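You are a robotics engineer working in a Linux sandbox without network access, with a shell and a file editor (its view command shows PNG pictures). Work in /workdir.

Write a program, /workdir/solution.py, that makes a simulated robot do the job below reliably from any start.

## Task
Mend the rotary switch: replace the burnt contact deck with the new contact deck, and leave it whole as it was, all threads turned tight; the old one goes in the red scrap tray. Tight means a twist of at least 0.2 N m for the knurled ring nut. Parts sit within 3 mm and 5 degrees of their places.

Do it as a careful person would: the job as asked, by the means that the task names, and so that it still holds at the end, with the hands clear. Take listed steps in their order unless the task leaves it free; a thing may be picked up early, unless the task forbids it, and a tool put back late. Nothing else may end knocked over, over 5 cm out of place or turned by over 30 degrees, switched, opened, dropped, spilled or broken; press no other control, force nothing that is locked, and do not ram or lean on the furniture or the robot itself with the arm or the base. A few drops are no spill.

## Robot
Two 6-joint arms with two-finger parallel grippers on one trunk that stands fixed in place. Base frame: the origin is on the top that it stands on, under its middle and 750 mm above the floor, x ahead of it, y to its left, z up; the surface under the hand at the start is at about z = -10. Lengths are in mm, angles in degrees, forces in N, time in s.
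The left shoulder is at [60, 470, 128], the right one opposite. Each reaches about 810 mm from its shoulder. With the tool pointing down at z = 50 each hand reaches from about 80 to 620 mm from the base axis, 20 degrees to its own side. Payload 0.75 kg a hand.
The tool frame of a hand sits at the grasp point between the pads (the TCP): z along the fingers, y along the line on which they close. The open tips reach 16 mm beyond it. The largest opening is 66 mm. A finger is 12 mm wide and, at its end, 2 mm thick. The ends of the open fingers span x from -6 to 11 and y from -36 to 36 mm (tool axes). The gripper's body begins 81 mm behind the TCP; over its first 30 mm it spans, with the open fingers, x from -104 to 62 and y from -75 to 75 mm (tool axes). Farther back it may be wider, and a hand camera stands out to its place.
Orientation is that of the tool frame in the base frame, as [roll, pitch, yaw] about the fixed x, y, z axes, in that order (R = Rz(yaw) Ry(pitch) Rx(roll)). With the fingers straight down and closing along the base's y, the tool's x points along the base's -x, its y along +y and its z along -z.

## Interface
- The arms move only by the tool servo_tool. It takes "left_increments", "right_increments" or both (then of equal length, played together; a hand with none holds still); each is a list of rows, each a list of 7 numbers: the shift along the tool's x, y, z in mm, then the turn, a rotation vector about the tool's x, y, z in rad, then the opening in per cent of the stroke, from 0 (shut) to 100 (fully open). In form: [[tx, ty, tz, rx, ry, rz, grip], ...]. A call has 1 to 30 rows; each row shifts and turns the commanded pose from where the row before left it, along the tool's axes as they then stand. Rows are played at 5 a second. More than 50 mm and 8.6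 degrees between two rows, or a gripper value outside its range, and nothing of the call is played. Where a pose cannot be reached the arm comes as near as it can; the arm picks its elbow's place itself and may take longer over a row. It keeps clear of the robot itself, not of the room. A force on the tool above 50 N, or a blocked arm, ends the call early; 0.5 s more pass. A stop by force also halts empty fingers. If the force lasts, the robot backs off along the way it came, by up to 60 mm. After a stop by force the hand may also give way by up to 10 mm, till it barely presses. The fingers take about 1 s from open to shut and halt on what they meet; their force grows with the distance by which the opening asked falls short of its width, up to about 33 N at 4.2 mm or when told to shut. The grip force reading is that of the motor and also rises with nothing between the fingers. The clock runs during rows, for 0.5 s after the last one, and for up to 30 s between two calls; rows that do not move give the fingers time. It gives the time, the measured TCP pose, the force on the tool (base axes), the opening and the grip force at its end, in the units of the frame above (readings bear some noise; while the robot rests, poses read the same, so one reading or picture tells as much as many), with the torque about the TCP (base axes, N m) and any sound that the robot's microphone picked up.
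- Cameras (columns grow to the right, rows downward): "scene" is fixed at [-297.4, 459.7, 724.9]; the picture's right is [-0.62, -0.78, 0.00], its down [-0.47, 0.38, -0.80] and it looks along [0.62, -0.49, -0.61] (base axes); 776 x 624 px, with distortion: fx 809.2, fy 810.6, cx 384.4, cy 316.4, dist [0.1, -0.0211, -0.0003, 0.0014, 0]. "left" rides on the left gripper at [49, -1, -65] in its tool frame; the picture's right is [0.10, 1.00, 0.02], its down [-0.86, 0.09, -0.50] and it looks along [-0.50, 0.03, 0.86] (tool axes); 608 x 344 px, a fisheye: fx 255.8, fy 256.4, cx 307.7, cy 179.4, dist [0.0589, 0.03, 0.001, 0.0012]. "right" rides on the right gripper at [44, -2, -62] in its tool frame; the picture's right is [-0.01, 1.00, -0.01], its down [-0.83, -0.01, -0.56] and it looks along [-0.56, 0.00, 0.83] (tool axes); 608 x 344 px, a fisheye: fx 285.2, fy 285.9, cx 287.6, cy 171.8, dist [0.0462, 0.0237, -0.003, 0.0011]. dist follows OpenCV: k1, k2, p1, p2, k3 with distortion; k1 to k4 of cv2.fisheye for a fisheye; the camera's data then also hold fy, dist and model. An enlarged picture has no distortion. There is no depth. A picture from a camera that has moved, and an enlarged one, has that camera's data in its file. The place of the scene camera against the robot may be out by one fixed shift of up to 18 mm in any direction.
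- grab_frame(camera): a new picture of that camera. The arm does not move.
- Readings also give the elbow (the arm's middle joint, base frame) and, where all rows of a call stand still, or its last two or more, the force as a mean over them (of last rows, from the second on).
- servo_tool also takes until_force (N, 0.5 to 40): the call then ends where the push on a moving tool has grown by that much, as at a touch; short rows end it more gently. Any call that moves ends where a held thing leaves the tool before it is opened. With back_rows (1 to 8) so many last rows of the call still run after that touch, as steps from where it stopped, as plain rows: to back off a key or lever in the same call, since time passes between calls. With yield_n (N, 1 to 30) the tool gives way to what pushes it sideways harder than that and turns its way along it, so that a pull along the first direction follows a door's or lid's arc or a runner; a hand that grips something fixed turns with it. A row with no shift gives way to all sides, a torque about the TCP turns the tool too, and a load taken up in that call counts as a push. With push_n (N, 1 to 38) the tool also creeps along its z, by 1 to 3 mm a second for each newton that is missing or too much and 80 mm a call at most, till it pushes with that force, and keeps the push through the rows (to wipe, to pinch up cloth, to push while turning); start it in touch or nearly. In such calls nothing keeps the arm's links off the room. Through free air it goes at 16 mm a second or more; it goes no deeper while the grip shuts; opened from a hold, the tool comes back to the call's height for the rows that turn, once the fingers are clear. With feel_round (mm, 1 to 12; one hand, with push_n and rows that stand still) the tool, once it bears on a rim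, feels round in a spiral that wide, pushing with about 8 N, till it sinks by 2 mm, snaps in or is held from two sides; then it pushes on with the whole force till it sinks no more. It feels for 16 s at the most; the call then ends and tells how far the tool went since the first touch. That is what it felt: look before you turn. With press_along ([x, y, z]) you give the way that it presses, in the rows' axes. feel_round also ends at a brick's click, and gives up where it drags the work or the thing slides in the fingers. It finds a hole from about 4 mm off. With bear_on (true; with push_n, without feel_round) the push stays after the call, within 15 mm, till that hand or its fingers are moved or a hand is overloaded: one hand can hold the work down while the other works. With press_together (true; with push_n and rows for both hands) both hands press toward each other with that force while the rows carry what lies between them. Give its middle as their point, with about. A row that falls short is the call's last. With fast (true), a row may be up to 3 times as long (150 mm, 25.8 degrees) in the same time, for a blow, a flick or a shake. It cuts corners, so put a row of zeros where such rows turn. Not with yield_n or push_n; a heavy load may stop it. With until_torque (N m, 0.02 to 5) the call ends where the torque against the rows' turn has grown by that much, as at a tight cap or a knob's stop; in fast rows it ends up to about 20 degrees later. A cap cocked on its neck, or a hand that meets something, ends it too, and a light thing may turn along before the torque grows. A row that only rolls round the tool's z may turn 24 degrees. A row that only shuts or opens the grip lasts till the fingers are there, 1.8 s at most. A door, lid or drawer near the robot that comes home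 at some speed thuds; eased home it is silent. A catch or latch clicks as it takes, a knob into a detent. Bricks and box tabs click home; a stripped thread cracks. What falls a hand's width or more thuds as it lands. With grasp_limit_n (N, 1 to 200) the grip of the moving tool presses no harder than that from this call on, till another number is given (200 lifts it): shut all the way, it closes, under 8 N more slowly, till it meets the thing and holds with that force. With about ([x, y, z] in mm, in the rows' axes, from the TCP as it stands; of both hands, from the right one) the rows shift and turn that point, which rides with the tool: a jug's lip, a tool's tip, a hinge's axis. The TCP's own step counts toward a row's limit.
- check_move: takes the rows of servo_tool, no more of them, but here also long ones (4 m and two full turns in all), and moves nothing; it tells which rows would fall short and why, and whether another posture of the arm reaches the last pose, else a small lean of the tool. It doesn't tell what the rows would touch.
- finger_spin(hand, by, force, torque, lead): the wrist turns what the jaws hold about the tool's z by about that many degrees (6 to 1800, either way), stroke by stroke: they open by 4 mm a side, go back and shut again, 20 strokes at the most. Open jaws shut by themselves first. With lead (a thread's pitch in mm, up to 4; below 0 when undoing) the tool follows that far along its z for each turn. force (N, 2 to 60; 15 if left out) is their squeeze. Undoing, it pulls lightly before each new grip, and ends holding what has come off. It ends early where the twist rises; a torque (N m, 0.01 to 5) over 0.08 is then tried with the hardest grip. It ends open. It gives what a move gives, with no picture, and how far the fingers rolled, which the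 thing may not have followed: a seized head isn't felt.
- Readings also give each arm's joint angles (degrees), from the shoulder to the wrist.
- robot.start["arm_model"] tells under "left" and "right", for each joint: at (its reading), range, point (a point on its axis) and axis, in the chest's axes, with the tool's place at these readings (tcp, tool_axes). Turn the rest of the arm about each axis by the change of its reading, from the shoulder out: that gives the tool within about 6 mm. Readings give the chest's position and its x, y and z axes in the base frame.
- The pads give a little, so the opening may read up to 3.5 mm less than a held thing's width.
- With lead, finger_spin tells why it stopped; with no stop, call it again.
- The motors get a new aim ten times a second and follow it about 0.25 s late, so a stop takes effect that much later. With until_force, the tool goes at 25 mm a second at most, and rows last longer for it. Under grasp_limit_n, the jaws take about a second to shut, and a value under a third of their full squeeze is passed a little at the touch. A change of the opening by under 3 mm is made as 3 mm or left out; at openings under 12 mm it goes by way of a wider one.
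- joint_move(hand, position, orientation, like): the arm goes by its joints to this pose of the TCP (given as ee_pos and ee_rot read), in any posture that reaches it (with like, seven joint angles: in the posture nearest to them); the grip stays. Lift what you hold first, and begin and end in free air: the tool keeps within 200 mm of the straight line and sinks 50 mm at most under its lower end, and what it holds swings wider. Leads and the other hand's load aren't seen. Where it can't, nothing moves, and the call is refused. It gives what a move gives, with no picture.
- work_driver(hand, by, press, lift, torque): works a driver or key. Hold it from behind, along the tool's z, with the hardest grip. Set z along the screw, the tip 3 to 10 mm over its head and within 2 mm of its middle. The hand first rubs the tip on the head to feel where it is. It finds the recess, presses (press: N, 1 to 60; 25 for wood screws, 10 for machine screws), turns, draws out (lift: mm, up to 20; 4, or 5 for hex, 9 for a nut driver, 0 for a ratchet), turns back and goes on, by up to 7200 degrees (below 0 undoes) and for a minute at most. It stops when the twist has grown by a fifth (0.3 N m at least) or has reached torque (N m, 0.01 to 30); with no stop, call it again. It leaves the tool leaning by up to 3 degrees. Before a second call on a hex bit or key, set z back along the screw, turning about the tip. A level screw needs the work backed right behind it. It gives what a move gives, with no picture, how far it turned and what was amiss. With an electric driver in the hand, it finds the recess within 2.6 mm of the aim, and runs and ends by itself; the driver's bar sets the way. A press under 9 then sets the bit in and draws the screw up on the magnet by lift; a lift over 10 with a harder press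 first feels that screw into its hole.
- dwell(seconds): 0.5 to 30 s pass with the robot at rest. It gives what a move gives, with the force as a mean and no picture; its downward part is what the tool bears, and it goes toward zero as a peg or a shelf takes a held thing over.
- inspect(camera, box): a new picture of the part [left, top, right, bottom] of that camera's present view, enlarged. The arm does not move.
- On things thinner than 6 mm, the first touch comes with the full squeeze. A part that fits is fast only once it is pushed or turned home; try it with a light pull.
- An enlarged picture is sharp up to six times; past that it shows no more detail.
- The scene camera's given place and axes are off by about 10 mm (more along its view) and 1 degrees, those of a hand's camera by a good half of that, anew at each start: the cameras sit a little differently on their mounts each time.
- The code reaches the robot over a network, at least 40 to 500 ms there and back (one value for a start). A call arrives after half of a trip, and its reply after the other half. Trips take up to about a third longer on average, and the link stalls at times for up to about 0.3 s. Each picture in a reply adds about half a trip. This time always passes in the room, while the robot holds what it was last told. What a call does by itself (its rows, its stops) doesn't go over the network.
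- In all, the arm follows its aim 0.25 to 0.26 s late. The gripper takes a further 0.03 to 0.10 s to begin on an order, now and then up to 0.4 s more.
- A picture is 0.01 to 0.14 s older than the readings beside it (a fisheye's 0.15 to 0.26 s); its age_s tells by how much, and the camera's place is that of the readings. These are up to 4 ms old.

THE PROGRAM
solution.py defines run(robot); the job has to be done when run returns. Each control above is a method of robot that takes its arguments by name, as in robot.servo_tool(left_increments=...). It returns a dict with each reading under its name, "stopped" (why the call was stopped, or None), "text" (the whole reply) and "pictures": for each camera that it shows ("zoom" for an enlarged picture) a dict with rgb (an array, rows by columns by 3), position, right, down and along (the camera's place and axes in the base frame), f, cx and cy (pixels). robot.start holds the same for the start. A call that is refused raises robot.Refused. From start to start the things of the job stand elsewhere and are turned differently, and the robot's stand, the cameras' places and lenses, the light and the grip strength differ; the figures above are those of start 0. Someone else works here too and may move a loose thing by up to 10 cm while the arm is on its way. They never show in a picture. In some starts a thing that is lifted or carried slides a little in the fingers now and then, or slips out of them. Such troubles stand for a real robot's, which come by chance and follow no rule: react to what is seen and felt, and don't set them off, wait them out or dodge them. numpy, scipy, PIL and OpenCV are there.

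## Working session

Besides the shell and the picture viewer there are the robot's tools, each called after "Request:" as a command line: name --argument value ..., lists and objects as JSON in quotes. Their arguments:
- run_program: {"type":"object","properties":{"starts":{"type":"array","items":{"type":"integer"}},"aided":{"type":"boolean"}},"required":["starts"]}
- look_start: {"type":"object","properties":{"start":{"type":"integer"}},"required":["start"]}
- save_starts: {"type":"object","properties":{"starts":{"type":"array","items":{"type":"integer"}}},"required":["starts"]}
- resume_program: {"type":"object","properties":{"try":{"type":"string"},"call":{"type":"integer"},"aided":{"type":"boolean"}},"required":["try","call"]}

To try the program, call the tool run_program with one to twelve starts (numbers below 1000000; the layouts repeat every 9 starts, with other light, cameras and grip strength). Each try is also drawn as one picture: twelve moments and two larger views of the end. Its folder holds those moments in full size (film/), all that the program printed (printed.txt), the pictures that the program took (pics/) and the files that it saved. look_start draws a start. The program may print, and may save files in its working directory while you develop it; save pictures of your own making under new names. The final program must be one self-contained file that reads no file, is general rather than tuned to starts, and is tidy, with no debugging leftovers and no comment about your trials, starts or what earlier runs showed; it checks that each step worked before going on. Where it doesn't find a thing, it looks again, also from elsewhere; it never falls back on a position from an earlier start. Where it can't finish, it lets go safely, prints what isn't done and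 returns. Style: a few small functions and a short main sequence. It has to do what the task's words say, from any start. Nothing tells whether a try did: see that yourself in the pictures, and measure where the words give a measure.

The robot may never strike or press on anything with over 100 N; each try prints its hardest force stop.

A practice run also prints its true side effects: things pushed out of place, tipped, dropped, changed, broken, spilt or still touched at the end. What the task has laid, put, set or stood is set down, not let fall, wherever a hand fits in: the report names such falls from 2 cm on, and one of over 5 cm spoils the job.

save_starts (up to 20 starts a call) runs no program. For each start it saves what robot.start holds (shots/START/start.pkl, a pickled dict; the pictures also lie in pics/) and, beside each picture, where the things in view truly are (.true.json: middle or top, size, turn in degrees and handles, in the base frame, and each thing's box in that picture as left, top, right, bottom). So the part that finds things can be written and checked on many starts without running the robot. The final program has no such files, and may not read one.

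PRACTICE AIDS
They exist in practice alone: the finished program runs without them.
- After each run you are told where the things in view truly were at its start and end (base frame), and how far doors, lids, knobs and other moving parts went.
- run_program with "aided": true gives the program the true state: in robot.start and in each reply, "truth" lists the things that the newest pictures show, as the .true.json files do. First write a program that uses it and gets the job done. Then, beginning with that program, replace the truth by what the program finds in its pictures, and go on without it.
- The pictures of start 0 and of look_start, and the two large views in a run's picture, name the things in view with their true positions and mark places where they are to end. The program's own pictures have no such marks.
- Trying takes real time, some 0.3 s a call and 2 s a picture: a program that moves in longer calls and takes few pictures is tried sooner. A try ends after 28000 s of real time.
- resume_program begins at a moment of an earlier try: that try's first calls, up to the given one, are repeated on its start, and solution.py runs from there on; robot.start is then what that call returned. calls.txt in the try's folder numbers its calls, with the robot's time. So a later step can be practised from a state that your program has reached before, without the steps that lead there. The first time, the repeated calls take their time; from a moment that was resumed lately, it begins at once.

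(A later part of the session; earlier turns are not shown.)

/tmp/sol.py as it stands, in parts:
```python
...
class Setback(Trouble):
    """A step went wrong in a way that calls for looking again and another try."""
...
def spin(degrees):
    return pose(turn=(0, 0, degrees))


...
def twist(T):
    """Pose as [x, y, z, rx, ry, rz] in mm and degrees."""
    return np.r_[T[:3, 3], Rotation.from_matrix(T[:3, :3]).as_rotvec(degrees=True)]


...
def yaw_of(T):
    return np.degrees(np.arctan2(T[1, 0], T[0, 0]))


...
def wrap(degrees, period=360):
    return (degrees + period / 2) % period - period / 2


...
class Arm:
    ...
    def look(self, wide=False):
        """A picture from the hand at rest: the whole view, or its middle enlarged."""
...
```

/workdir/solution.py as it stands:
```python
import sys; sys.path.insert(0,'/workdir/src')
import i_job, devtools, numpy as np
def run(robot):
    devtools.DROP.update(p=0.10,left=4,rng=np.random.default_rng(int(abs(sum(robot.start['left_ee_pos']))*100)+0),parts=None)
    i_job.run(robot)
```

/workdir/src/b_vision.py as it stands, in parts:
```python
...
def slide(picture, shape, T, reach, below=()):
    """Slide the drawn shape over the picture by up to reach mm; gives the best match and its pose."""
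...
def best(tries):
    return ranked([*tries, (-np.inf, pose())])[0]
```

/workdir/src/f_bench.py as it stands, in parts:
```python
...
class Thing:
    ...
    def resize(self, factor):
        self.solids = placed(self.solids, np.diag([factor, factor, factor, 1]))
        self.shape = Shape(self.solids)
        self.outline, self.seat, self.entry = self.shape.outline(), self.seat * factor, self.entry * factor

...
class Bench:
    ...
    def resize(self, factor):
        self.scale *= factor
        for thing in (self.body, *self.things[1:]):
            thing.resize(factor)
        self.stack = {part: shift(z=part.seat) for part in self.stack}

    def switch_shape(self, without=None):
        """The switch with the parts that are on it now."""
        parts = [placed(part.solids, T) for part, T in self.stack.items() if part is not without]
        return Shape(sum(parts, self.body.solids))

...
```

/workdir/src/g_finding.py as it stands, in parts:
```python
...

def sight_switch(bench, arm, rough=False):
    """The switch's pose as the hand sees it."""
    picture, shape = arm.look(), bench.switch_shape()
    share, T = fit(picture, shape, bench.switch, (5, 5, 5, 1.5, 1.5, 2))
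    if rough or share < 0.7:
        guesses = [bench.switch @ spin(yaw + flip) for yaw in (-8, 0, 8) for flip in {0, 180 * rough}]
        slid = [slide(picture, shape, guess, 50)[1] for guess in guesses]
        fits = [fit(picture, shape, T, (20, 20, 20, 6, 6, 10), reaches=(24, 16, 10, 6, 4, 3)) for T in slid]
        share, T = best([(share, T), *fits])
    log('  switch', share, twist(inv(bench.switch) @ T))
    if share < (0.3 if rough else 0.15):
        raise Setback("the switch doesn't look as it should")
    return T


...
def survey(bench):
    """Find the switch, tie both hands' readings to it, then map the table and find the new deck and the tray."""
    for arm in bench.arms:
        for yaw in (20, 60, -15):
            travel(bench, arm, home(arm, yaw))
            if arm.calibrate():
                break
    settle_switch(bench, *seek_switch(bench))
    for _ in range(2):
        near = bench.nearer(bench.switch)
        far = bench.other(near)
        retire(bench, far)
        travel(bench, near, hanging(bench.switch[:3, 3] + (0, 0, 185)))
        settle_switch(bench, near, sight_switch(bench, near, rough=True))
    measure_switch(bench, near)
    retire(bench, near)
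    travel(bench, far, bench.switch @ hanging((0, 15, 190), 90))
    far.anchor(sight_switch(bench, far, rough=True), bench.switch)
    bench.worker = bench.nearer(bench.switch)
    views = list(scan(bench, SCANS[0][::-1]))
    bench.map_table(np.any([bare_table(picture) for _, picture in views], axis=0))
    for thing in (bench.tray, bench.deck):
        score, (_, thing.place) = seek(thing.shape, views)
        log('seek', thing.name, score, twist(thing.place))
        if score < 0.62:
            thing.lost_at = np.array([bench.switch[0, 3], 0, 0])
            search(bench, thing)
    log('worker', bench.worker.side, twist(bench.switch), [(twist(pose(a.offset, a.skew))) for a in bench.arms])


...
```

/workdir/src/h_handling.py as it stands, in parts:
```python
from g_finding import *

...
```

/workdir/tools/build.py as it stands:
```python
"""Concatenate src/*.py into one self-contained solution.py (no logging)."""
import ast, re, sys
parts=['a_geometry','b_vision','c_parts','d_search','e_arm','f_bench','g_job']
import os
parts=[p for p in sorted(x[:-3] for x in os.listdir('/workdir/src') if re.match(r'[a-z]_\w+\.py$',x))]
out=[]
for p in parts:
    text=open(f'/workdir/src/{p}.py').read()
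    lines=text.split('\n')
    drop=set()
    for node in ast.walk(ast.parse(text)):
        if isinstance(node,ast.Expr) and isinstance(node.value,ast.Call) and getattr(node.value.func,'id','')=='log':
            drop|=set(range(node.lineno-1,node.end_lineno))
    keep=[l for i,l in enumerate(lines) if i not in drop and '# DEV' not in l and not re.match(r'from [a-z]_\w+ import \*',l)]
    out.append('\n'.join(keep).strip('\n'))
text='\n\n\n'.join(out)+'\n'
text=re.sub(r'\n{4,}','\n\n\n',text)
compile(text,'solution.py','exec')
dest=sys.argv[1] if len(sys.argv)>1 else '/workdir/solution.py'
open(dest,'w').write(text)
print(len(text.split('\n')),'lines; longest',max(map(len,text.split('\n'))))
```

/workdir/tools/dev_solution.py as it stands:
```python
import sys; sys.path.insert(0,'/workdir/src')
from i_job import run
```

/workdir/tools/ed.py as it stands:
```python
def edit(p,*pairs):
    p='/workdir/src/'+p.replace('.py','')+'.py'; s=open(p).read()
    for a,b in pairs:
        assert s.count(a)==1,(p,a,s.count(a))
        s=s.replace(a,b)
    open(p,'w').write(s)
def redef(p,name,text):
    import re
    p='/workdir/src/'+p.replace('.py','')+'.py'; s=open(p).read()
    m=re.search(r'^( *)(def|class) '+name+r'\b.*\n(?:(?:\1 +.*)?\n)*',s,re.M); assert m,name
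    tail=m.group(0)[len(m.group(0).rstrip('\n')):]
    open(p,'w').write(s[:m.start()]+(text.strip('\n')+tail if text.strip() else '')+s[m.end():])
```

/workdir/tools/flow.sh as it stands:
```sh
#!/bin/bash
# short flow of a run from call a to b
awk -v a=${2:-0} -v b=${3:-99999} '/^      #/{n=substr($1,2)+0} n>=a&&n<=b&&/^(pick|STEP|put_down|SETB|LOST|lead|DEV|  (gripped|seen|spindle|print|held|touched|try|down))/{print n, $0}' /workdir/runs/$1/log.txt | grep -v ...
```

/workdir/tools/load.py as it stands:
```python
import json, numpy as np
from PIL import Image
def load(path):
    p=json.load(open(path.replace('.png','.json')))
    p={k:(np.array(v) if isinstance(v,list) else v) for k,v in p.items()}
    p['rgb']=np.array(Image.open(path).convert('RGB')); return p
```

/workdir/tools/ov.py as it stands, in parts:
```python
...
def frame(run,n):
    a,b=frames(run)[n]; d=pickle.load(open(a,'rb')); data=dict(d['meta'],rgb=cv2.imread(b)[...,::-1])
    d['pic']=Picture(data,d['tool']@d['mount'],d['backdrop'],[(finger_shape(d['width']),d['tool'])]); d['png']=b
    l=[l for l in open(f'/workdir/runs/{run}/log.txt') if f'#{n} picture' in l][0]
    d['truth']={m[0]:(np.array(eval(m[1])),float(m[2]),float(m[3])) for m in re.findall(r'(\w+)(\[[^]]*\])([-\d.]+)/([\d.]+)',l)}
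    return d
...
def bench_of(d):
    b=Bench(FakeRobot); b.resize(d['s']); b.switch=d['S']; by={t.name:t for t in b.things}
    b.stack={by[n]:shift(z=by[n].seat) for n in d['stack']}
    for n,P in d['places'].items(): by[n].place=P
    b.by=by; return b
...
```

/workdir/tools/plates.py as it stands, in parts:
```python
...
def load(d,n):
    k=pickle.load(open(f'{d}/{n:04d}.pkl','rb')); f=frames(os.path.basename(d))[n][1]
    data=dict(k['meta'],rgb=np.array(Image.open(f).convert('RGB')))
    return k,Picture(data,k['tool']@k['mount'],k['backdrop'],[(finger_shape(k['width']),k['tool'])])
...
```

View /tmp/a.png

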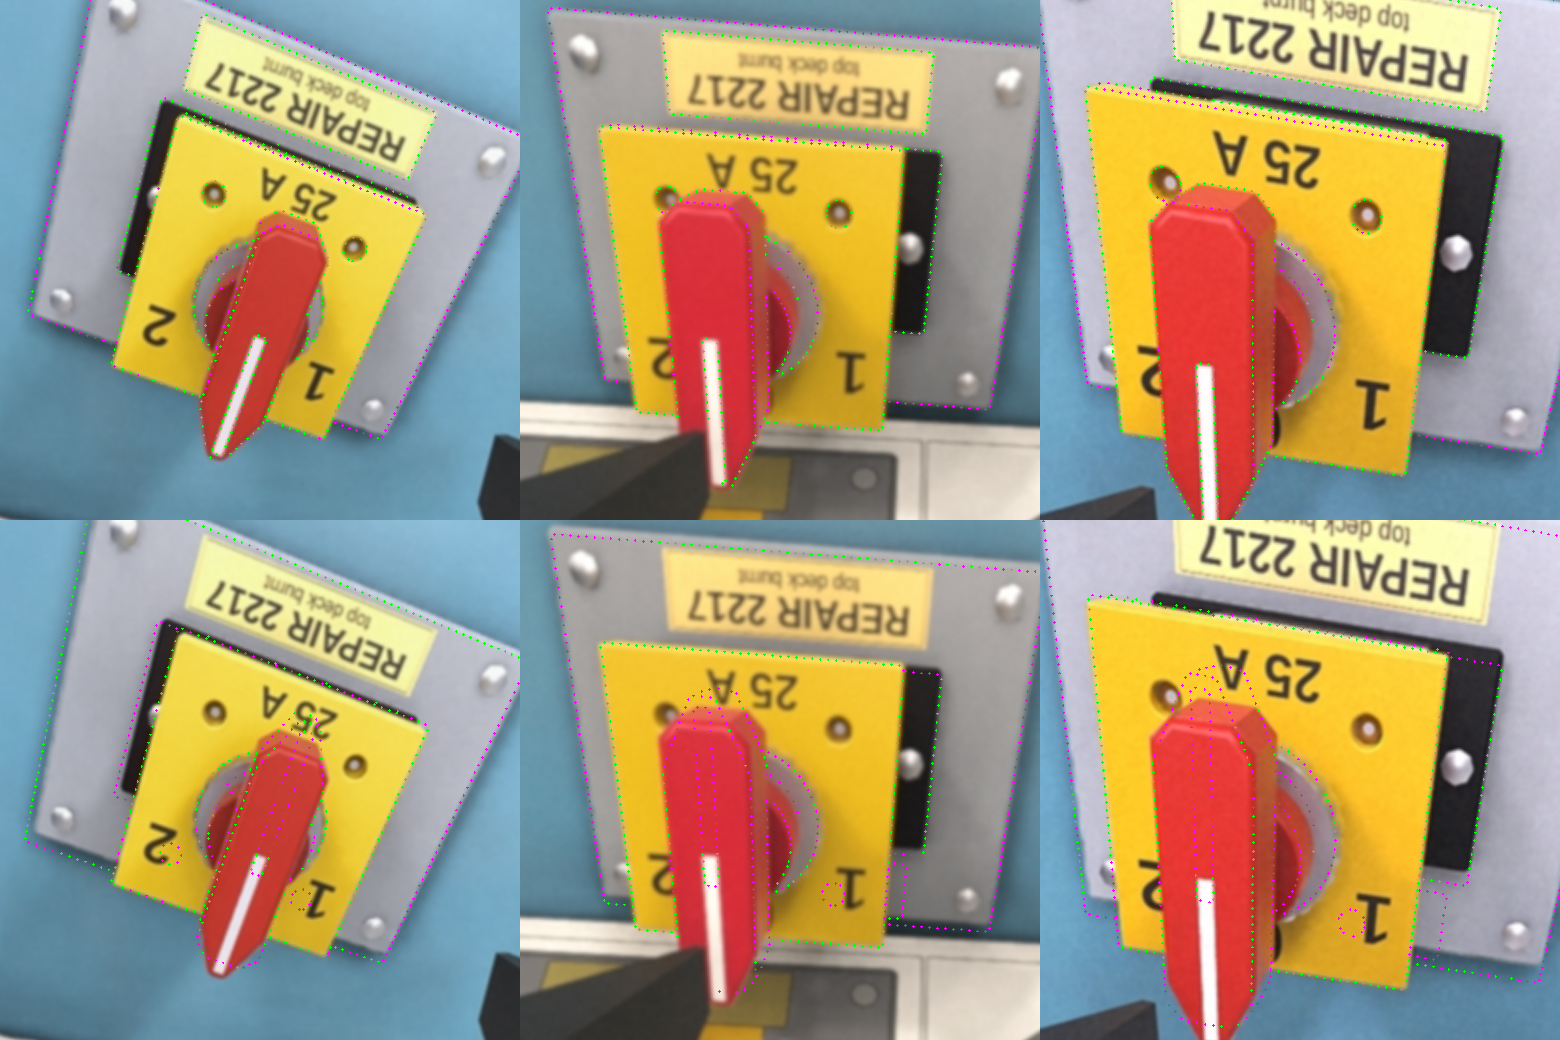

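```bash
cd /workdir; cat > /tmp/t12.py <<'EOF'
import sys,os; os.environ['OMP_NUM_THREADS']=os.environ['OPENBLAS_NUM_THREADS']='1'; sys.path.insert(0,'/workdir/tools')
from ov import *
cv2.setNumThreads(1)
def local(pic):
    colours=pic.soft[::8,::8]; logs=np.log((colours+8)/(pic.backdrop+8)); light=logs.mean(-1)
    alike=(norm(logs-light[...,None],axis=-1)<0.15)&(abs(light)<0.6)
    return (np.median(colours[alike],axis=0) if alike.mean()>0.1 else pic.backdrop),alike.mean()
def views():
    for f in sorted(glob.glob('/workdir/runs/0[4-7]*/log.txt')):
        run=f.split('/')[-2]; L=open(f,errors='replace').read().split('\n')
        if not any(l.startswith('measure') for l in L): continue
        I=[i for i,l in enumerate(L) if l.startswith('  switch')]
        for k in (0,1): yield run,k,int(L[I[k]-1].split()[0][1:])
def one(a):
    run,k,n=a
    try: d=frame(run,n)
    except Exception: return None
    if 'plat' not in d['truth']: return None
    b=bench_of(d); b.resize(d['s']/b.scale); pic=d['pic']; shape=b.switch_shape(); out=[]
    right=0 if abs(wrap(yaw_of(b.switch)-d['truth']['plat'][1]))<90 else 180
    old=pic.backdrop; new,frac=local(pic)
    for bd in (old,new):
        pic.backdrop=bd
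        for flip in (right,180-right):
            s,T=best(fit(pic, shape, slide(pic,shape,b.switch@spin(y+flip),50)[1], (20, 20, 20, 6, 6, 10), reaches=(24, 16, 10, 6, 4, 3)) for y in (-8,0,8))
            out+=[s,slide(pic,shape,T,1)[0]]
    return run,k,right,frac,new.mean()/old.mean(),np.array(out)
if __name__=='__main__':
    from multiprocessing import Pool
    with Pool(2) as p: R=[r for r in p.map(one,list(views()),1) if r]
    pickle.dump(R,open('/tmp/t12.pkl','wb'))
    A=np.array([r[5] for r in R]); q=(0,2,10,50,90,100)
    print(len(R),'flipped guesses',sum(r[2]>0 for r in R))
    print('frac',np.percentile([r[3] for r in R],q),'ratio',np.percentile([r[4] for r in R],q))
    for name,o in (('old',0),('new',4)): print(name,'share',np.percentile(A[:,o],q),'share margin',np.percentile(A[:,o]-A[:,o+2],q),'corr margin',np.percentile(100*(A[:,o+1]-A[:,o+3]),q))
EOF
time timeout 560 python /tmp/t12.py
```

```text
224 flipped guesses 4
frac [0.18 0.22 0.34 0.47 0.55 0.61] ratio [0.76 0.82 0.9  1.08 1.27 1.58]
old share [0.54 0.61 0.71 0.86 0.92 0.96] share margin [-0.01  0.09  0.12  0.16  0.2   0.29] corr margin [ 2.05  3.13  4.    5.58  7.98 10.44]
new share [0.53 0.58 0.67 0.85 0.92 0.97] share margin [-0.2   0.08  0.11  0.16  0.2   0.3 ] corr margin [ 0.51  2.81  4.03  5.53  7.9  12.13]
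real	1m5.513s
user	2m7.544s
sys	0m0.308s
```

```bash
cd /workdir/tools; python - <<'EOF'
import pickle,numpy as np
R=pickle.load(open('/tmp/t12.pkl','rb')); A=np.array([r[5] for r in R])
for k in (2,4,8):
    m=A[:,0]-A[:,2]+k*(A[:,1]-A[:,3]); print(k,m.min().round(2),m.mean().round(2),m.std().round(3),(m.mean()/m.std()).round(1))
from ed import *
redef('g_finding','sight_switch','''
def sight_switch(bench, arm, turns=()):
    """The switch's pose as the hand sees it. While that is known only roughly, it is sought with each of these turns."""
    picture, shape = arm.look(), bench.switch_shape()
    share, T = fit(picture, shape, bench.switch, (5, 5, 5, 1.5, 1.5, 2))
    if turns or share < 0.7:
        guesses = [bench.switch @ spin(yaw + turn) for yaw in (-8, 0, 8) for turn in turns or (0,)]
        slid = [slide(picture, shape, guess, 50)[1] for guess in guesses]
        fits = [fit(picture, shape, T, (20, 20, 20, 6, 6, 10), reaches=(24, 16, 10, 6, 4, 3)) for T in slid]
        share, T = max([(share, T), *fits], key=lambda pair: pair[0] + 3 * slide(picture, shape, pair[1], 1)[0])
    log('  switch', share, twist(inv(bench.switch) @ T))
    if share < (0.3 if turns else 0.15):
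        raise Setback("the switch doesn't look as it should")
    return T
''')
edit('g_finding',("sight_switch(bench, near, rough=True)","sight_switch(bench, near, turns=(0, 180))"),("sight_switch(bench, far, rough=True)","sight_switch(bench, far, turns=(0,))"))
EOF
cd /workdir; for r in 240 242 243 244 246; do echo == $r; tools/flow.sh 070_start$r 0 99999 "lead|seen|print|held|gripped" | awk '/STEP scrap/{f=1} /STEP put_on/{f=0} f'; grep -E "picture" runs/070_start$r/log.txt | grep -oE "#[0-9]+ |burnt\[[^]]*\][-0-9./]*" | paste -sd' ' | sed 's/#/\n#/g' | grep burnt | awk '{k=$2$3$4; if(k!=p) print; p=k}' | paste -sd' ' | tr -d ',' | sed 's/\.0//g; s/burnt//g'; done
```

```text
2 0.1 0.28 0.049 5.6
4 0.22 0.39 0.075 5.2
8 0.32 0.62 0.133 4.7
== 240
309 STEP scrap burnt deck
309 pick right burnt deck 180.0 0.0 0.41 [309.5 12.6 47.8 -0. -0. -100.6]
346 put_down right burnt deck [440.59 -274.6 4. 0. 0. 141.8] 0.0
350 DEV drop burnt deck 0 2
351 SETBACK the burnt deck has slipped from the fingers
351 STEP scrap burnt deck
354 LOST burnt deck [441.39 -275.8 38.6 -58.4 -169.2 -0.9]
373 pick right burnt deck 180.0 0.0 0.37 [440.9 -270.6 3.6 -1.1 0.5 142.4]
393 put_down right burnt deck [441.45 -275.5 4. 0. 0. 142.2] 0.0
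393 DEV drop burnt deck 1 2
394 SETBACK the burnt deck has slipped from the fingers
394 STEP scrap burnt deck
397 LOST burnt deck [443.69 -277.3 144.4 -58.5 -169.5 0.5]
#4  [310 11 52]-101/0  #211  [311 11 52]-101/0  #340  [312 13 107]-101/0  #346  [442 -281 159]141/2  #349  [441 -275 34]142/2  #363  [438 -271 8]142/0  #388  [439 -272 27]142/0  #393  [455 -289 155]142/2  #406  [442 -288 8]-48/180 
== 242
459 STEP scrap burnt deck
459 pick left burnt deck -0.0 0.0 0.21 [293.3 85.4 48.2 0. 0. -86.2]
481 put_down left burnt deck [167.95 44. 0.1 -0.2 0.2 -89.5] 0.36
496 touched at [-2.59 1.8 0. 0.2 0.2 0.4]
501 pick right burnt deck 180.0 0.0 0.13 [169.8 46.6 0.1 0.0 0.2 -89.1]
529 put_down right burnt deck [410.24 -155.4 4. -0. -0. -177.9] 0.0
529 DEV drop burnt deck 0 2
530 SETBACK the burnt deck has slipped from the fingers
530 STEP scrap burnt deck
533 LOST burnt deck [413.07 -155.0 139.6 3.7 -178.7 1.1]
725 pick right burnt deck 180.0 118.0 7.89 [340.8 -158.1 25.9 -167.9 -0.4 -57.5]
751 put_down right burnt deck [208.56 -135.9 24.8 -127.2 0.4 -127.2] 90.0
769 touched at [-0.98 -2.1 6.2 -1.0 0.3 1.2]
774 pick right burnt deck 180.0 45.0 2.85 [214.7 -133.8 23.8 -126.7 2.9 -127.5 ]
801 put_down right burnt deck [215.89 -136. 0.3 1.3 0.0 179.9] 0.83
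818 touched at [-1.98 1.3 1.3 -0.1 0.3 -0.5]
823 pick right burnt deck 180.0 0.0 0.39 [217.8 -137.3 1.6 0.8 -0.1 179.4]
845 put_down right burnt deck [410.56 -155.9 4. -0. -0. -177.7] 0.0
859 touched at [-1.31 2.0 1.5 0.0 -0.1 0.2]
#4  [292 84 49]-87/0  #481  [292 84 104]-86/1  #486  [165 40 26]-90/0  #509  [168 44 1]-90/0  #524  [168 44 18]-90/0  #529  [438 -167 154]-178/1  #542  [347 -165 13]2/144  #751  [349 -165 34]2/143  #756  [210 -132 59]-76/91  #780  [218 -130 18]90/90  #801  [218 -129 38]35/90  #806  [203 -130 36]-176/4  #829  [211 -133 1]-179/0  #840  [212 -133 22]-179/0  #845  [434 -158 139]-177/2  #849  [414 -154 31]-177/2  #867  [413 -160 5]-177/0 
== 243
310 STEP scrap burnt deck
310 pick left burnt deck -0.0 0.0 0.19 [302.4 106.8 49.8 0. 0. -82.0]
334 put_down left burnt deck [144.04 56. 0.1 0.2 -0.2 -90.0] 0.29
351 touched at [-2.23 1.5 0.2 -0.1 0.1 0.4]
356 pick right burnt deck 180.0 0.0 0.12 [145.6 58.2 0.3 0.2 -0.0 -89.5]
378 put_down right burnt deck [290.29 -184.3 4. -0. -0. -176.6] 0.0
378 DEV drop burnt deck 1 2
379 SETBACK the burnt deck has slipped from the fingers
379 STEP scrap burnt deck
382 LOST burnt deck [292.85 -182.6 150.7 5.2 -179.2 0.7]
401 pick right burnt deck 180.0 0.0 0.32 [291.1 -180.2 3.9 0.1 0.6 -176.6 ]
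417 DEV drop burnt deck 3 10
418 SETBACK the burnt deck has slipped from the fingers
418 STEP scrap burnt deck
421 LOST burnt deck [295.45 -178.6 167.6 -5.4 179.7 0.2 ]
440 pick right burnt deck 180.0 0.0 0.3 [288.35 -181. 4.4 0.0 0.7 -174.2]
456 DEV drop burnt deck 1 4
457 SETBACK the burnt deck has slipped from the fingers
457 STEP scrap burnt deck
460 LOST burnt deck [291.55 -179.8 44.9 -9.0 179. -0.2]
479 pick right burnt deck 180.0 0.0 0.3 [287.95 -179.8 3.8 0.0 0.7 -173.9]
502 put_down right burnt deck [290.14 -184.7 4. -0. -0. -176.7] 0.0
517 touched at [1.16 -0.2 -0.0 -0.3 0.1 -0.1]
#4  [300 106 48]-82/0  #334  [300 106 105]-82/0  #339  [141 56 22]-90/0  #364  [143 57 -2]-90/0  #373  [143 56 10]-90/1  #378  [306 -181 150]-176/2  #391  [288 -182 2]-177/0  #417  [289 -182 20]-177/0  #430  [286 -183 2]-174/0  #469  [285 -182 2]-174/0  #497  [286 -182 20]-174/0  #502  [307 -185 149]-177/1  #506  [287 -187 30]-176/1  #525  [286 -186 2]-177/0 
== 244
341 STEP scrap burnt deck
341 pick left burnt deck -0.0 0.0 0.19 [292.2 85.9 48.2 0. 0. -83.9]
364 put_down left burnt deck [156. 44. 0.01 0.0 -0.0 -89.7] 0.01
379 touched at [-1.71 -0.4 1.6 -0.0 0.0 -0.1]
384 pick right burnt deck 180.0 0.0 0.12 [155.5 45.7 1.6 -0.0 0.1 -89.8]
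412 put_down right burnt deck [272.64 -200.8 4. 0. 0. 170.3] 0.0
412 DEV drop burnt deck 1 2
413 SETBACK the burnt deck has slipped from the fingers
413 STEP scrap burnt deck
416 LOST burnt deck [277.41 -200.8 156.6 15.4 178.9 1.3]
429 pick right burnt deck 180.0 0.0 0.36 [293.1 -204.6 7.4 -0.0 -0.8 170.3]
447 put_down right burnt deck [275.77 -200.8 4. 0. 0. 169.5] 0.0
462 touched at [1.26 1.5 1.8 -0.3 -0.0 0.0]
#4  [296 90 50]-84/0  #364  [297 89 104]-84/0  #369  [163 47 22]-91/3  #392  [160 50 2]-91/0  #407  [160 50 17]-91/0  #412  [296 -202 154]170/2  #425  [299 -204 5]170/0  #444  [298 -204 26]170/0  #447  [303 -202 153]170/1  #451  [281 -194 30]169/1  #470  [278 -197 5]170/0 
== 246
341 STEP scrap burnt deck
341 pick right burnt deck 180.0 0.0 0.1 [297.7 17.28 48.9 -0. -0. -102.9]
367 SETBACK the burnt deck doesn't come off
367 STEP scrap burnt deck
373 pick right burnt deck 180.0 0.0 0.1 [297.7 17.28 48.9 -0. -0. -102.9]
397 put_down right burnt deck [331.95 -150.4 4. 0. 0. 170.1] 0.0
410 touched at [1.01 -0.5 0.3 -0.6 0.2 0.3]
#4  [305 25 54]-102/0  #392  [307 28 117]-102/1  #397  [360 -141 160]172/3  #401  [339 -136 32]170/4  #418  [335 -138 9]171/0 
```

```bash
cd /workdir; awk '/^      #/{n=substr($1,2)+0} n>=346&&n<=392' runs/070_start246/log.txt | grep -vE "glide|picture" | sed -E 's/ +/ /g' | cut -c1-130; grep -l "doesn't come off" runs/0[4-7]*/printed.txt
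```

```text
 #346 r t511.8 n12 [302.3, 34.3, 151.0] [-177.8, 2.5, -101.2] F [-10.2, -22.0, -6.3] M [0.21, -0.12, 0.0] w 66.1
 #347 r t513.4 n4 [301.7, 34.6, 100.1] [-178.2, 0.8, -100.6] F [11.8, 26.5, 2.1] M [-0.28, 0.15, -0.02] w 66.1
 switch 0.74 [-1.55 -2.04 1.65 0.39 0.34 0.32]
 #350 r t516.1 n2 [298.8, 37.5, 79.3] [-177.9, 1.3, -100.2] F [11.3, 24.6, 0.6] M [-0.37, 0.06, 0.01] w 66.1
 #351 r t517.5 n3 [299.2, 38.4, 89.9] [-177.8, 2.8, -100.2] F [10.9, 25.2, 3.0] M [-0.36, 0.06, -0.03] w 66.1
 switch 0.73 [ 0.17 -0.45 0.46 -0.08 0.04 0.06]
 #354 r t520.3 n2 [300.1, 38.3, 86.0] [-177.5, 3.0, -100.2] F [6.8, 15.0, 3.8] M [-0.33, 0.05, -0.04] w 66.1
 #355 r t521.4 n1 [300.1, 38.3, 84.4] [-177.6, 2.9, -100.2] F [6.8, 16.1, 2.7] M [-0.33, 0.07, 0.0] w 59.0
 #356 r t523.0 n4 [300.0, 39.0, 68.5] [-177.7, 3.3, -100.1] F [1.7, 3.2, 5.6] M [-0.35, 0.02, 0.05] w 59.0
 #357 r t524.2 n2 [300.3, 39.7, 70.1] [-177.5, 3.3, -100.1] F [-8.7, -20.6, -2.1] M [0.34, -0.08, 0.05] w 59.0
 #358 r t525.3 n2 [298.7, 37.9, 65.1] [-177.9, 3.0, -100.2] F [1.8, 2.7, -0.9] M [0.05, -0.12, -0.01] w 59.0
 #359 r t526.4 n2 [299.6, 39.3, 68.9] [-177.9, 3.1, -100.2] F [-8.8, -20.8, -2.3] M [0.34, -0.03, 0.0] w 59.0
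 #360 r t527.5 n2 [299.1, 37.5, 63.6] [-177.9, 2.7, -100.2] F [7.3, 15.3, 1.9] M [-0.34, 0.13, 0.04] w 59.0
 #361 r t529.4 n1 [299.0, 37.4, 62.3] [-177.8, 2.6, -100.0] F [5.2, 9.3, 0.6] M [-0.29, 0.13, 0.12] w 44.5
 gripped 44.5 44.81 [-1.05 -0.45 -4.11 0.04 -0.28 0.21]
 #362 r t531.0 n4 [299.0, 37.3, 62.3] [-177.8, 2.4, -100.0] F [-12.2, -27.0, -18.5] M [0.64, -0.49, 0.03] w 44.5
 #363 r t531.9 n1 [299.1, 37.3, 62.3] [-177.8, 2.3, -100.1] F [-11.7, -26.6, -20.4] M [0.69, -0.52, 0.0] w 44.5
 creep [297.58 18.18 64.3 ] [-11.7 -26.6 -20.4] 7.0
 #364 r t532.9 n1 [299.1, 37.3, 62.3] [-177.9, 2.1, -100.1] F [-12.1, -26.5, -22.4] M [0.75, -0.5, 0.0] w 44.5
 creep [297.58 18.18 64.3 ] [-12.1 -26.5 -22.4] 7.0
 #365 r t534.0 n2 [299.0, 37.5, 62.2] [-177.9, 2.1, -100.1] F [2.3, 1.4, 0.4] M [0.12, 0.64, 0.1] w 44.5
 #366 r t535.1 n1 [298.9, 37.3, 62.6] [-177.9, 2.1, -100.1] F [-0.9, -1.5, -1.8] M [0.0, -0.1, 0.01] w 58.5
 #367 r t537.2 n7 [300.5, 40.1, 109.4] [-177.7, 2.7, -100.3] F [-2.4, -4.9, -6.9] M [0.31, -0.1, 0.0] w 58.5
SETBACK the burnt deck doesn't come off
STEP scrap burnt deck
 #369 l t539.9 n1 [246.6, 268.3, 216.8] [-175.2, 0.2, 161.7] F [9.6, -6.7, 5.2] M [0.01, 0.09, -0.03] w 65.9
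 #370 l t541.0 n2 [246.9, 268.2, 213.2] [-175.9, -1.1, 161.7] F [-6.6, 7.6, -7.6] M [-0.23, -0.21, 0.02] w 65.9
 #372 r t543.7 n1 [300.0, 41.1, 110.8] [-177.6, 2.7, -100.1] F [5.0, 11.0, -1.0] M [0.03, 0.11, -0.05] w 66.1
 #373 r t546.2 n8 [300.8, 41.5, 149.5] [-177.7, 2.9, -100.1] F [-11.0, -23.1, -7.5] M [0.28, -0.17, -0.03] w 66.1
pick right burnt deck 180.0 0.0 0.1 [ 297.7 17.28 48.91 -0. -0. -102.91]
 #374 r t547.2 n1 [300.8, 41.6, 149.9] [-177.7, 2.9, -100.1] F [-12.3, -23.6, -7.0] M [0.3, -0.24, -0.07] w 66.1
 #375 r t548.7 n4 [299.1, 37.2, 114.0] [-177.7, 2.6, -100.3] F [11.0, 25.6, 2.7] M [-0.27, 0.15, 0.07] w 66.1
 switch 0.76 [ 0.38 0.2 -0.3 0.1 -0.2 -0.09]
 #378 r t551.7 n3 [300.1, 38.9, 96.5] [-177.5, 3.2, -100.2] F [4.9, 10.1, 3.8] M [-0.33, 0.06, 0.02] w 66.1
 #379 r t552.9 n2 [299.6, 38.3, 92.0] [-177.7, 3.0, -100.2] F [1.7, 4.1, 5.2] M [-0.32, 0.15, -0.03] w 66.1
 switch 0.73 [-0.15 -0.03 0.29 -0.08 0.16 0.12]
 #382 r t555.6 n2 [299.3, 38.6, 86.1] [-177.7, 3.1, -100.2] F [1.2, 3.3, 4.9] M [-0.35, 0.13, 0.01] w 66.1
 #383 r t556.8 n1 [299.4, 38.6, 83.5] [-177.7, 2.9, -100.2] F [-5.2, -8.9, 0.1] M [0.13, -0.18, 0.02] w 59.0
 #384 r t558.3 n4 [300.1, 38.9, 67.7] [-177.7, 2.9, -100.2] F [1.6, 2.5, 5.0] M [-0.34, 0.07, 0.02] w 59.0
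 #385 r t560.2 n1 [299.7, 39.0, 66.9] [-177.9, 2.9, -100.2] F [-5.8, -11.0, 0.4] M [0.21, -0.21, 0.01] w 43.9
 gripped 43.9 44.81 [ 0.75 -0.22 0.51 0.15 0.05 -0.03]
 #386 r t562.3 n7 [300.0, 39.8, 70.9] [-177.8, 2.9, -100.2] F [-5.4, -10.2, -7.0] M [0.28, -0.13, 0.01] w 43.9
 #387 r t563.2 n1 [300.1, 39.5, 72.9] [-177.8, 2.9, -100.2] F [-4.6, -10.6, -7.0] M [0.29, -0.19, 0.03] w 43.9
 creep [298.51 20.51 74.91] [ -4.6 -10.6 -7. ] 7.0
 #388 r t564.2 n1 [299.9, 39.6, 74.8] [-177.8, 2.8, -100.1] F [-3.8, -11.3, -7.0] M [0.25, -0.19, 0.07] w 43.9
 creep [298.31 20.61 76.81] [ -3.8 -11.3 -7. ] 7.0
 #389 r t565.1 n1 [300.0, 39.6, 77.0] [-177.8, 2.8, -100.1] F [-5.4, -12.9, -7.4] M [0.26, -0.21, 0.03] w 43.9
 creep [298.41 20.61 79.01] [ -5.4 -12.9 -7.4] 7.0
 #390 r t567.7 n8 [301.7, 42.1, 129.4] [-177.5, 3.9, -100.3] F [-5.5, -13.1, -6.8] M [0.29, -0.17, -0.03] w 43.9
 held burnt deck 0.61 moved [-0.1 0.16 0.26 0.64 -0.03 0.06] in tool [ 2.65 -0.16 19.74] w 43.9
runs/055_start138/printed.txt
runs/060_start210/printed.txt
runs/070_start246/printed.txt
```

```bash
cd /workdir; cp tools/dev_solution.py solution.py; cp src/*.py old/v11/; python tools/build.py old/v11/solution_built.py
```

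```text
1609 lines; longest 130
```

Request:
run_program --starts '[245,250,251,252,253,254,255,256,257,258,259,260]' --aided true

```text
start 245: the program ran to its end; ended at 1038 s after 758 calls; force stops 0; side effects: none; picture: runs/071_start245/film.png
truly, at the start (base frame, mm): new contact deck middle [242.0, -172.0, -1.0], turned -74.0 degrees; scale plate middle [307.0, -19.0, 60.0], turned -104.0 degrees; knurled ring nut middle [307.0, -19.0, 70.0], turned -162.0 degrees; pointer knob middle [308.0, -19.0, 89.0], turned -104.0 degrees; burnt contact deck middle [307.0, -19.0, 48.0], turned -104.0 degrees; red scrap tray top [246.0, -361.0, -5.0], turned -79.0 degrees; red scrap tray middle [246.0, -361.0, 2.0], turned -79.0 degrees
truly, at the end (base frame, mm): new contact deck middle [307.0, -18.0, 48.0], turned -104.0 degrees; scale plate middle [307.0, -19.0, 60.0], turned -105.0 degrees; knurled ring nut middle [307.0, -19.0, 69.0], turned 34.0 degrees; pointer knob middle [308.0, -19.0, 89.0], turned -105.0 degrees; burnt contact deck middle [240.0, -363.0, 3.0], turned -169.0 degrees; red scrap tray top [246.0, -361.0, -5.0], turned -79.0 degrees; red scrap tray middle [246.0, -361.0, 2.0], turned -79.0 degrees; switch leaflet middle [533.0, 47.0, 132.0], turned -95.0 degrees
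Setback in trying to screw on the ring nut: the ring nut is not where it was.
The ring nut took a twist of 0.57 N m.
The switch is mended.

start 250: the program ran to its end; ended at 1187 s after 719 calls; force stops 0; side effects: none; picture: runs/071_start250/film.png
truly, at the start (base frame, mm): new contact deck middle [119.0, -58.0, 4.0], turned -100.0 degrees; scale plate middle [326.0, 17.0, 65.0], turned -100.0 degrees; knurled ring nut middle [326.0, 17.0, 76.0], turned 168.0 degrees; pointer knob middle [327.0, 17.0, 94.0], turned -100.0 degrees; burnt contact deck middle [326.0, 17.0, 53.0], turned -100.0 degrees; red scrap tray top [364.0, -237.0, 0.0], turned -105.0 degrees; switch leaflet middle [506.0, 65.0, 134.0], turned -98.0 degrees; red scrap tray middle [364.0, -237.0, 8.0], turned -105.0 degrees
truly, at the end (base frame, mm): new contact deck middle [326.0, 17.0, 53.0], turned -100.0 degrees; scale plate middle [326.0, 18.0, 65.0], turned -100.0 degrees; knurled ring nut middle [326.0, 17.0, 74.0], turned -100.0 degrees; pointer knob middle [327.0, 17.0, 94.0], turned -100.0 degrees; burnt contact deck middle [362.0, -240.0, 8.0], turned 164.0 degrees; red scrap tray top [364.0, -237.0, 0.0], turned -105.0 degrees; red scrap tray middle [364.0, -237.0, 8.0], turned -105.0 degrees; switch leaflet middle [506.0, 65.0, 134.0], turned -98.0 degrees
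The ring nut took a twist of 0.47 N m.
The switch is mended.

start 251: the program ran to its end; ended at 1217 s after 765 calls; force stops 0; side effects: none; picture: runs/071_start251/film.png
truly, at the start (base frame, mm): new contact deck middle [248.0, -45.0, 1.0], turned -114.0 degrees; scale plate middle [292.0, 84.0, 61.0], turned -87.0 degrees; knurled ring nut middle [292.0, 84.0, 72.0], turned -58.0 degrees; pointer knob middle [293.0, 84.0, 90.0], turned -87.0 degrees; burnt contact deck middle [292.0, 84.0, 49.0], turned -87.0 degrees; red scrap tray top [411.0, -163.0, -3.0], turned -88.0 degrees; switch leaflet middle [485.0, 187.0, 122.0], turned -78.0 degrees; red scrap tray middle [411.0, -163.0, 5.0], turned -88.0 degrees
truly, at the end (base frame, mm): new contact deck middle [292.0, 83.0, 49.0], turned -87.0 degrees; scale plate middle [292.0, 83.0, 61.0], turned -87.0 degrees; knurled ring nut middle [292.0, 84.0, 70.0], turned -20.0 degrees; pointer knob middle [293.0, 84.0, 90.0], turned -87.0 degrees; burnt contact deck middle [413.0, -158.0, 5.0], turned -177.0 degrees; red scrap tray top [411.0, -163.0, -3.0], turned -88.0 degrees; switch leaflet middle [485.0, 187.0, 122.0], turned -78.0 degrees; red scrap tray middle [411.0, -163.0, 5.0], turned -88.0 degrees
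The ring nut took a twist of 0.37 N m.
The switch is mended.

start 252: the program ran to its end; ended at 1119 s after 730 calls; force stops 0; side effects: none; picture: runs/071_start252/film.png
truly, at the start (base frame, mm): new contact deck middle [193.0, -26.0, -2.0], turned -24.0 degrees; scale plate middle [300.0, 106.0, 60.0], turned -82.0 degrees; knurled ring nut middle [300.0, 106.0, 71.0], turned -3.0 degrees; pointer knob middle [301.0, 106.0, 90.0], turned -82.0 degrees; burnt contact deck middle [300.0, 106.0, 48.0], turned -82.0 degrees; red scrap tray top [287.0, -186.0, -6.0], turned -86.0 degrees; switch leaflet middle [494.0, 223.0, 114.0], turned -85.0 degrees; red scrap tray middle [287.0, -186.0, 1.0], turned -86.0 degrees
truly, at the end (base frame, mm): new contact deck middle [301.0, 105.0, 48.0], turned -82.0 degrees; scale plate middle [301.0, 106.0, 60.0], turned -82.0 degrees; knurled ring nut middle [300.0, 106.0, 69.0], turned 43.0 degrees; pointer knob middle [301.0, 106.0, 90.0], turned -82.0 degrees; burnt contact deck middle [285.0, -185.0, 2.0], turned -176.0 degrees; red scrap tray top [287.0, -186.0, -6.0], turned -86.0 degrees; red scrap tray middle [287.0, -186.0, 1.0], turned -86.0 degrees; switch leaflet middle [494.0, 223.0, 114.0], turned -85.0 degrees
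The ring nut took a twist of 0.42 N m.
The switch is mended.

start 253: the program ran to its end; ended at 928 s after 704 calls; force stops 0; side effects: none; picture: runs/071_start253/film.png
truly, at the start (base frame, mm): new contact deck middle [185.0, -53.0, 2.0], turned -48.0 degrees; scale plate middle [296.0, 90.0, 61.0], turned -84.0 degrees; knurled ring nut middle [296.0, 90.0, 72.0], turned -5.0 degrees; pointer knob middle [297.0, 90.0, 90.0], turned -84.0 degrees; burnt contact deck middle [296.0, 90.0, 50.0], turned -84.0 degrees; red scrap tray top [277.0, -198.0, -2.0], turned -100.0 degrees; switch leaflet middle [552.0, 61.0, 122.0], turned -89.0 degrees; red scrap tray middle [277.0, -198.0, 6.0], turned -100.0 degrees
truly, at the end (base frame, mm): new contact deck middle [295.0, 90.0, 50.0], turned -84.0 degrees; scale plate middle [295.0, 90.0, 61.0], turned -84.0 degrees; knurled ring nut middle [296.0, 90.0, 71.0], turned -54.0 degrees; pointer knob middle [297.0, 90.0, 90.0], turned -84.0 degrees; burnt contact deck middle [275.0, -198.0, 5.0], turned 170.0 degrees; red scrap tray top [277.0, -198.0, -2.0], turned -100.0 degrees; red scrap tray middle [277.0, -198.0, 6.0], turned -100.0 degrees; switch leaflet middle [552.0, 61.0, 122.0], turned -89.0 degrees
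The ring nut took a twist of 0.43 N m.
The switch is mended.

start 254: the program ran to its end; ended at 918 s after 722 calls; force stops 0; side effects: none; picture: runs/071_start254/film.png
truly, at the start (base frame, mm): new contact deck middle [242.0, -172.0, -1.0], turned -74.0 degrees; scale plate middle [307.0, -19.0, 60.0], turned -104.0 degrees; knurled ring nut middle [307.0, -19.0, 70.0], turned -162.0 degrees; pointer knob middle [308.0, -19.0, 89.0], turned -104.0 degrees; burnt contact deck middle [307.0, -19.0, 48.0], turned -104.0 degrees; red scrap tray top [246.0, -361.0, -5.0], turned -79.0 degrees; switch leaflet middle [533.0, 47.0, 132.0], turned -95.0 degrees; red scrap tray middle [246.0, -361.0, 2.0], turned -79.0 degrees
truly, at the end (base frame, mm): new contact deck middle [307.0, -19.0, 48.0], turned -104.0 degrees; scale plate middle [307.0, -18.0, 60.0], turned -104.0 degrees; knurled ring nut middle [307.0, -19.0, 69.0], turned 3.0 degrees; pointer knob middle [308.0, -19.0, 89.0], turned -103.0 degrees; burnt contact deck middle [241.0, -359.0, 3.0], turned -169.0 degrees; red scrap tray top [246.0, -361.0, -5.0], turned -79.0 degrees; red scrap tray middle [246.0, -361.0, 2.0], turned -79.0 degrees; switch leaflet middle [533.0, 47.0, 132.0], turned -95.0 degrees
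Setback in trying to screw on the ring nut: the ring nut is not where it was.
The ring nut took a twist of 0.42 N m.
The switch is mended.

start 255: the program ran to its end; ended at 964 s after 776 calls; force stops 0; side effects: none; picture: runs/071_start255/film.png
truly, at the start (base frame, mm): new contact deck middle [114.0, -14.0, 5.0], turned -70.0 degrees; scale plate middle [305.0, 25.0, 65.0], turned -102.0 degrees; knurled ring nut middle [305.0, 25.0, 75.0], turned 155.0 degrees; pointer knob middle [306.0, 25.0, 94.0], turned -102.0 degrees; burnt contact deck middle [305.0, 25.0, 54.0], turned -102.0 degrees; red scrap tray top [335.0, -136.0, 2.0], turned -99.0 degrees; red scrap tray middle [335.0, -136.0, 10.0], turned -99.0 degrees; switch leaflet middle [592.0, 64.0, 121.0], turned -100.0 degrees
truly, at the end (base frame, mm): new contact deck middle [305.0, 25.0, 54.0], turned -102.0 degrees; scale plate middle [305.0, 24.0, 65.0], turned -102.0 degrees; knurled ring nut middle [305.0, 25.0, 75.0], turned 150.0 degrees; pointer knob middle [306.0, 25.0, 94.0], turned -102.0 degrees; burnt contact deck middle [341.0, -144.0, 9.0], turned 170.0 degrees; red scrap tray top [335.0, -136.0, 2.0], turned -99.0 degrees; red scrap tray middle [335.0, -136.0, 10.0], turned -99.0 degrees; switch leaflet middle [592.0, 64.0, 121.0], turned -100.0 degrees
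The ring nut took a twist of 0.63 N m.
The switch is mended.

start 256: the program ran to its end; ended at 1276 s after 958 calls; force stops 0; side effects: none; picture: runs/071_start256/film.png
truly, at the start (base frame, mm): new contact deck middle [176.0, -25.0, 2.0], turned -53.0 degrees; scale plate middle [240.0, 93.0, 66.0], turned -76.0 degrees; knurled ring nut middle [240.0, 93.0, 77.0], turned 163.0 degrees; pointer knob middle [240.0, 94.0, 97.0], turned -76.0 degrees; burnt contact deck middle [240.0, 93.0, 54.0], turned -76.0 degrees; red scrap tray top [369.0, -160.0, -2.0], turned -91.0 degrees; switch leaflet middle [440.0, 226.0, 132.0], turned -71.0 degrees; red scrap tray middle [369.0, -160.0, 5.0], turned -91.0 degrees
truly, at the end (base frame, mm): new contact deck middle [239.0, 93.0, 54.0], turned -77.0 degrees; scale plate middle [239.0, 93.0, 66.0], turned -76.0 degrees; knurled ring nut middle [240.0, 93.0, 76.0], turned 141.0 degrees; pointer knob middle [240.0, 94.0, 97.0], turned -77.0 degrees; burnt contact deck middle [366.0, -171.0, 6.0], turned 177.0 degrees; red scrap tray top [369.0, -160.0, -2.0], turned -91.0 degrees; switch leaflet middle [440.0, 226.0, 132.0], turned -71.0 degrees; red scrap tray middle [369.0, -160.0, 5.0], turned -91.0 degrees
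Setback in trying to put on the scale plate: the scale plate is not seated.
The ring nut took a twist of 0.36 N m.
Setback in trying to put on the knob: the knob is not where it was.
The switch is mended.

start 257: the program ran to its end; ended at 1152 s after 834 calls; force stops 0; side effects: none; picture: runs/071_start257/film.png
truly, at the start (base frame, mm): new contact deck middle [133.0, -4.0, 2.0], turned -87.0 degrees; scale plate middle [298.0, 71.0, 64.0], turned -86.0 degrees; knurled ring nut middle [298.0, 71.0, 75.0], turned -127.0 degrees; pointer knob middle [298.0, 71.0, 94.0], turned -86.0 degrees; burnt contact deck middle [298.0, 71.0, 52.0], turned -86.0 degrees; red scrap tray top [392.0, -260.0, -2.0], turned -68.0 degrees; switch leaflet middle [498.0, 184.0, 132.0], turned -69.0 degrees; red scrap tray middle [392.0, -260.0, 5.0], turned -68.0 degrees
truly, at the end (base frame, mm): new contact deck middle [298.0, 71.0, 52.0], turned -86.0 degrees; scale plate middle [298.0, 71.0, 64.0], turned -86.0 degrees; knurled ring nut middle [298.0, 71.0, 74.0], turned -86.0 degrees; pointer knob middle [298.0, 71.0, 94.0], turned -86.0 degrees; burnt contact deck middle [388.0, -258.0, 6.0], turned -159.0 degrees; red scrap tray top [392.0, -260.0, -2.0], turned -68.0 degrees; red scrap tray middle [392.0, -260.0, 5.0], turned -68.0 degrees; switch leaflet middle [498.0, 184.0, 132.0], turned -69.0 degrees
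Setback in trying to put on the scale plate: the scale plate calls for another grasp.
Setback in trying to put on the scale plate: the scale plate calls for another grasp.
The ring nut took a twist of 0.66 N m.
The switch is mended.

start 258: the program ran to its end; ended at 1298 s after 825 calls; force stops 0; side effects: none; picture: runs/071_start258/film.png
truly, at the start (base frame, mm): new contact deck middle [200.0, -138.0, 4.0], turned -80.0 degrees; scale plate middle [310.0, 11.0, 64.0], turned -101.0 degrees; knurled ring nut middle [310.0, 11.0, 73.0], turned 38.0 degrees; pointer knob middle [311.0, 11.0, 93.0], turned -101.0 degrees; burnt contact deck middle [310.0, 11.0, 52.0], turned -101.0 degrees; red scrap tray top [435.0, -273.0, 0.0], turned -128.0 degrees; switch leaflet middle [477.0, 76.0, 134.0], turned -100.0 degrees; red scrap tray middle [435.0, -273.0, 8.0], turned -128.0 degrees
truly, at the end (base frame, mm): new contact deck middle [310.0, 11.0, 52.0], turned -102.0 degrees; scale plate middle [310.0, 11.0, 64.0], turned -101.0 degrees; knurled ring nut middle [310.0, 11.0, 73.0], turned -162.0 degrees; pointer knob middle [311.0, 11.0, 93.0], turned -102.0 degrees; burnt contact deck middle [437.0, -273.0, 8.0], turned 142.0 degrees; red scrap tray top [435.0, -273.0, 0.0], turned -128.0 degrees; red scrap tray middle [435.0, -273.0, 8.0], turned -128.0 degrees; switch leaflet middle [477.0, 76.0, 134.0], turned -100.0 degrees
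The ring nut took a twist of 0.36 N m.
The switch is mended.

start 259: the program ran to its end; ended at 1030 s after 783 calls; force stops 0; side effects: none; picture: runs/071_start259/film.png
truly, at the start (base frame, mm): new contact deck middle [119.0, -58.0, 4.0], turned -100.0 degrees; scale plate middle [326.0, 17.0, 69.0], turned -100.0 degrees; knurled ring nut middle [326.0, 17.0, 80.0], turned 91.0 degrees; pointer knob middle [327.0, 17.0, 100.0], turned -100.0 degrees; burnt contact deck middle [326.0, 17.0, 56.0], turned -100.0 degrees; red scrap tray top [364.0, -238.0, 0.0], turned -105.0 degrees; red scrap tray middle [364.0, -238.0, 8.0], turned -105.0 degrees; switch leaflet middle [506.0, 65.0, 129.0], turned -98.0 degrees
truly, at the end (base frame, mm): new contact deck middle [326.0, 17.0, 56.0], turned -100.0 degrees; scale plate middle [326.0, 17.0, 69.0], turned -100.0 degrees; knurled ring nut middle [326.0, 17.0, 79.0], turned 129.0 degrees; pointer knob middle [327.0, 17.0, 100.0], turned -99.0 degrees; burnt contact deck middle [363.0, -242.0, 8.0], turned 164.0 degrees; red scrap tray top [364.0, -238.0, 0.0], turned -105.0 degrees; red scrap tray middle [364.0, -238.0, 8.0], turned -105.0 degrees; switch leaflet middle [506.0, 65.0, 129.0], turned -98.0 degrees
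Setback in trying to screw on the ring nut: stopped in row 8 (left hand): the held thing left the tool; the commanded pose is now the measured one.
The ring nut took a twist of 0.45 N m.
The switch is mended.

start 260: the program ran to its end; ended at 1185 s after 756 calls; force stops 0; side effects: none; picture: runs/071_start260/film.png
truly, at the start (base frame, mm): new contact deck middle [248.0, -45.0, 1.0], turned -114.0 degrees; scale plate middle [292.0, 84.0, 61.0], turned -87.0 degrees; knurled ring nut middle [292.0, 84.0, 72.0], turned -58.0 degrees; pointer knob middle [293.0, 84.0, 90.0], turned -87.0 degrees; burnt contact deck middle [292.0, 84.0, 49.0], turned -87.0 degrees; red scrap tray top [411.0, -163.0, -3.0], turned -88.0 degrees; switch leaflet middle [485.0, 187.0, 122.0], turned -78.0 degrees; red scrap tray middle [411.0, -163.0, 5.0], turned -88.0 degrees
truly, at the end (base frame, mm): new contact deck middle [291.0, 84.0, 49.0], turned -87.0 degrees; scale plate middle [292.0, 84.0, 61.0], turned -87.0 degrees; knurled ring nut middle [292.0, 84.0, 70.0], turned -9.0 degrees; pointer knob middle [293.0, 84.0, 90.0], turned -86.0 degrees; burnt contact deck middle [413.0, -158.0, 5.0], turned -177.0 degrees; red scrap tray top [411.0, -163.0, -3.0], turned -88.0 degrees; switch leaflet middle [485.0, 187.0, 122.0], turned -78.0 degrees; red scrap tray middle [411.0, -163.0, 5.0], turned -88.0 degrees
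The ring nut took a twist of 0.43 N m.
The switch is mended.
```

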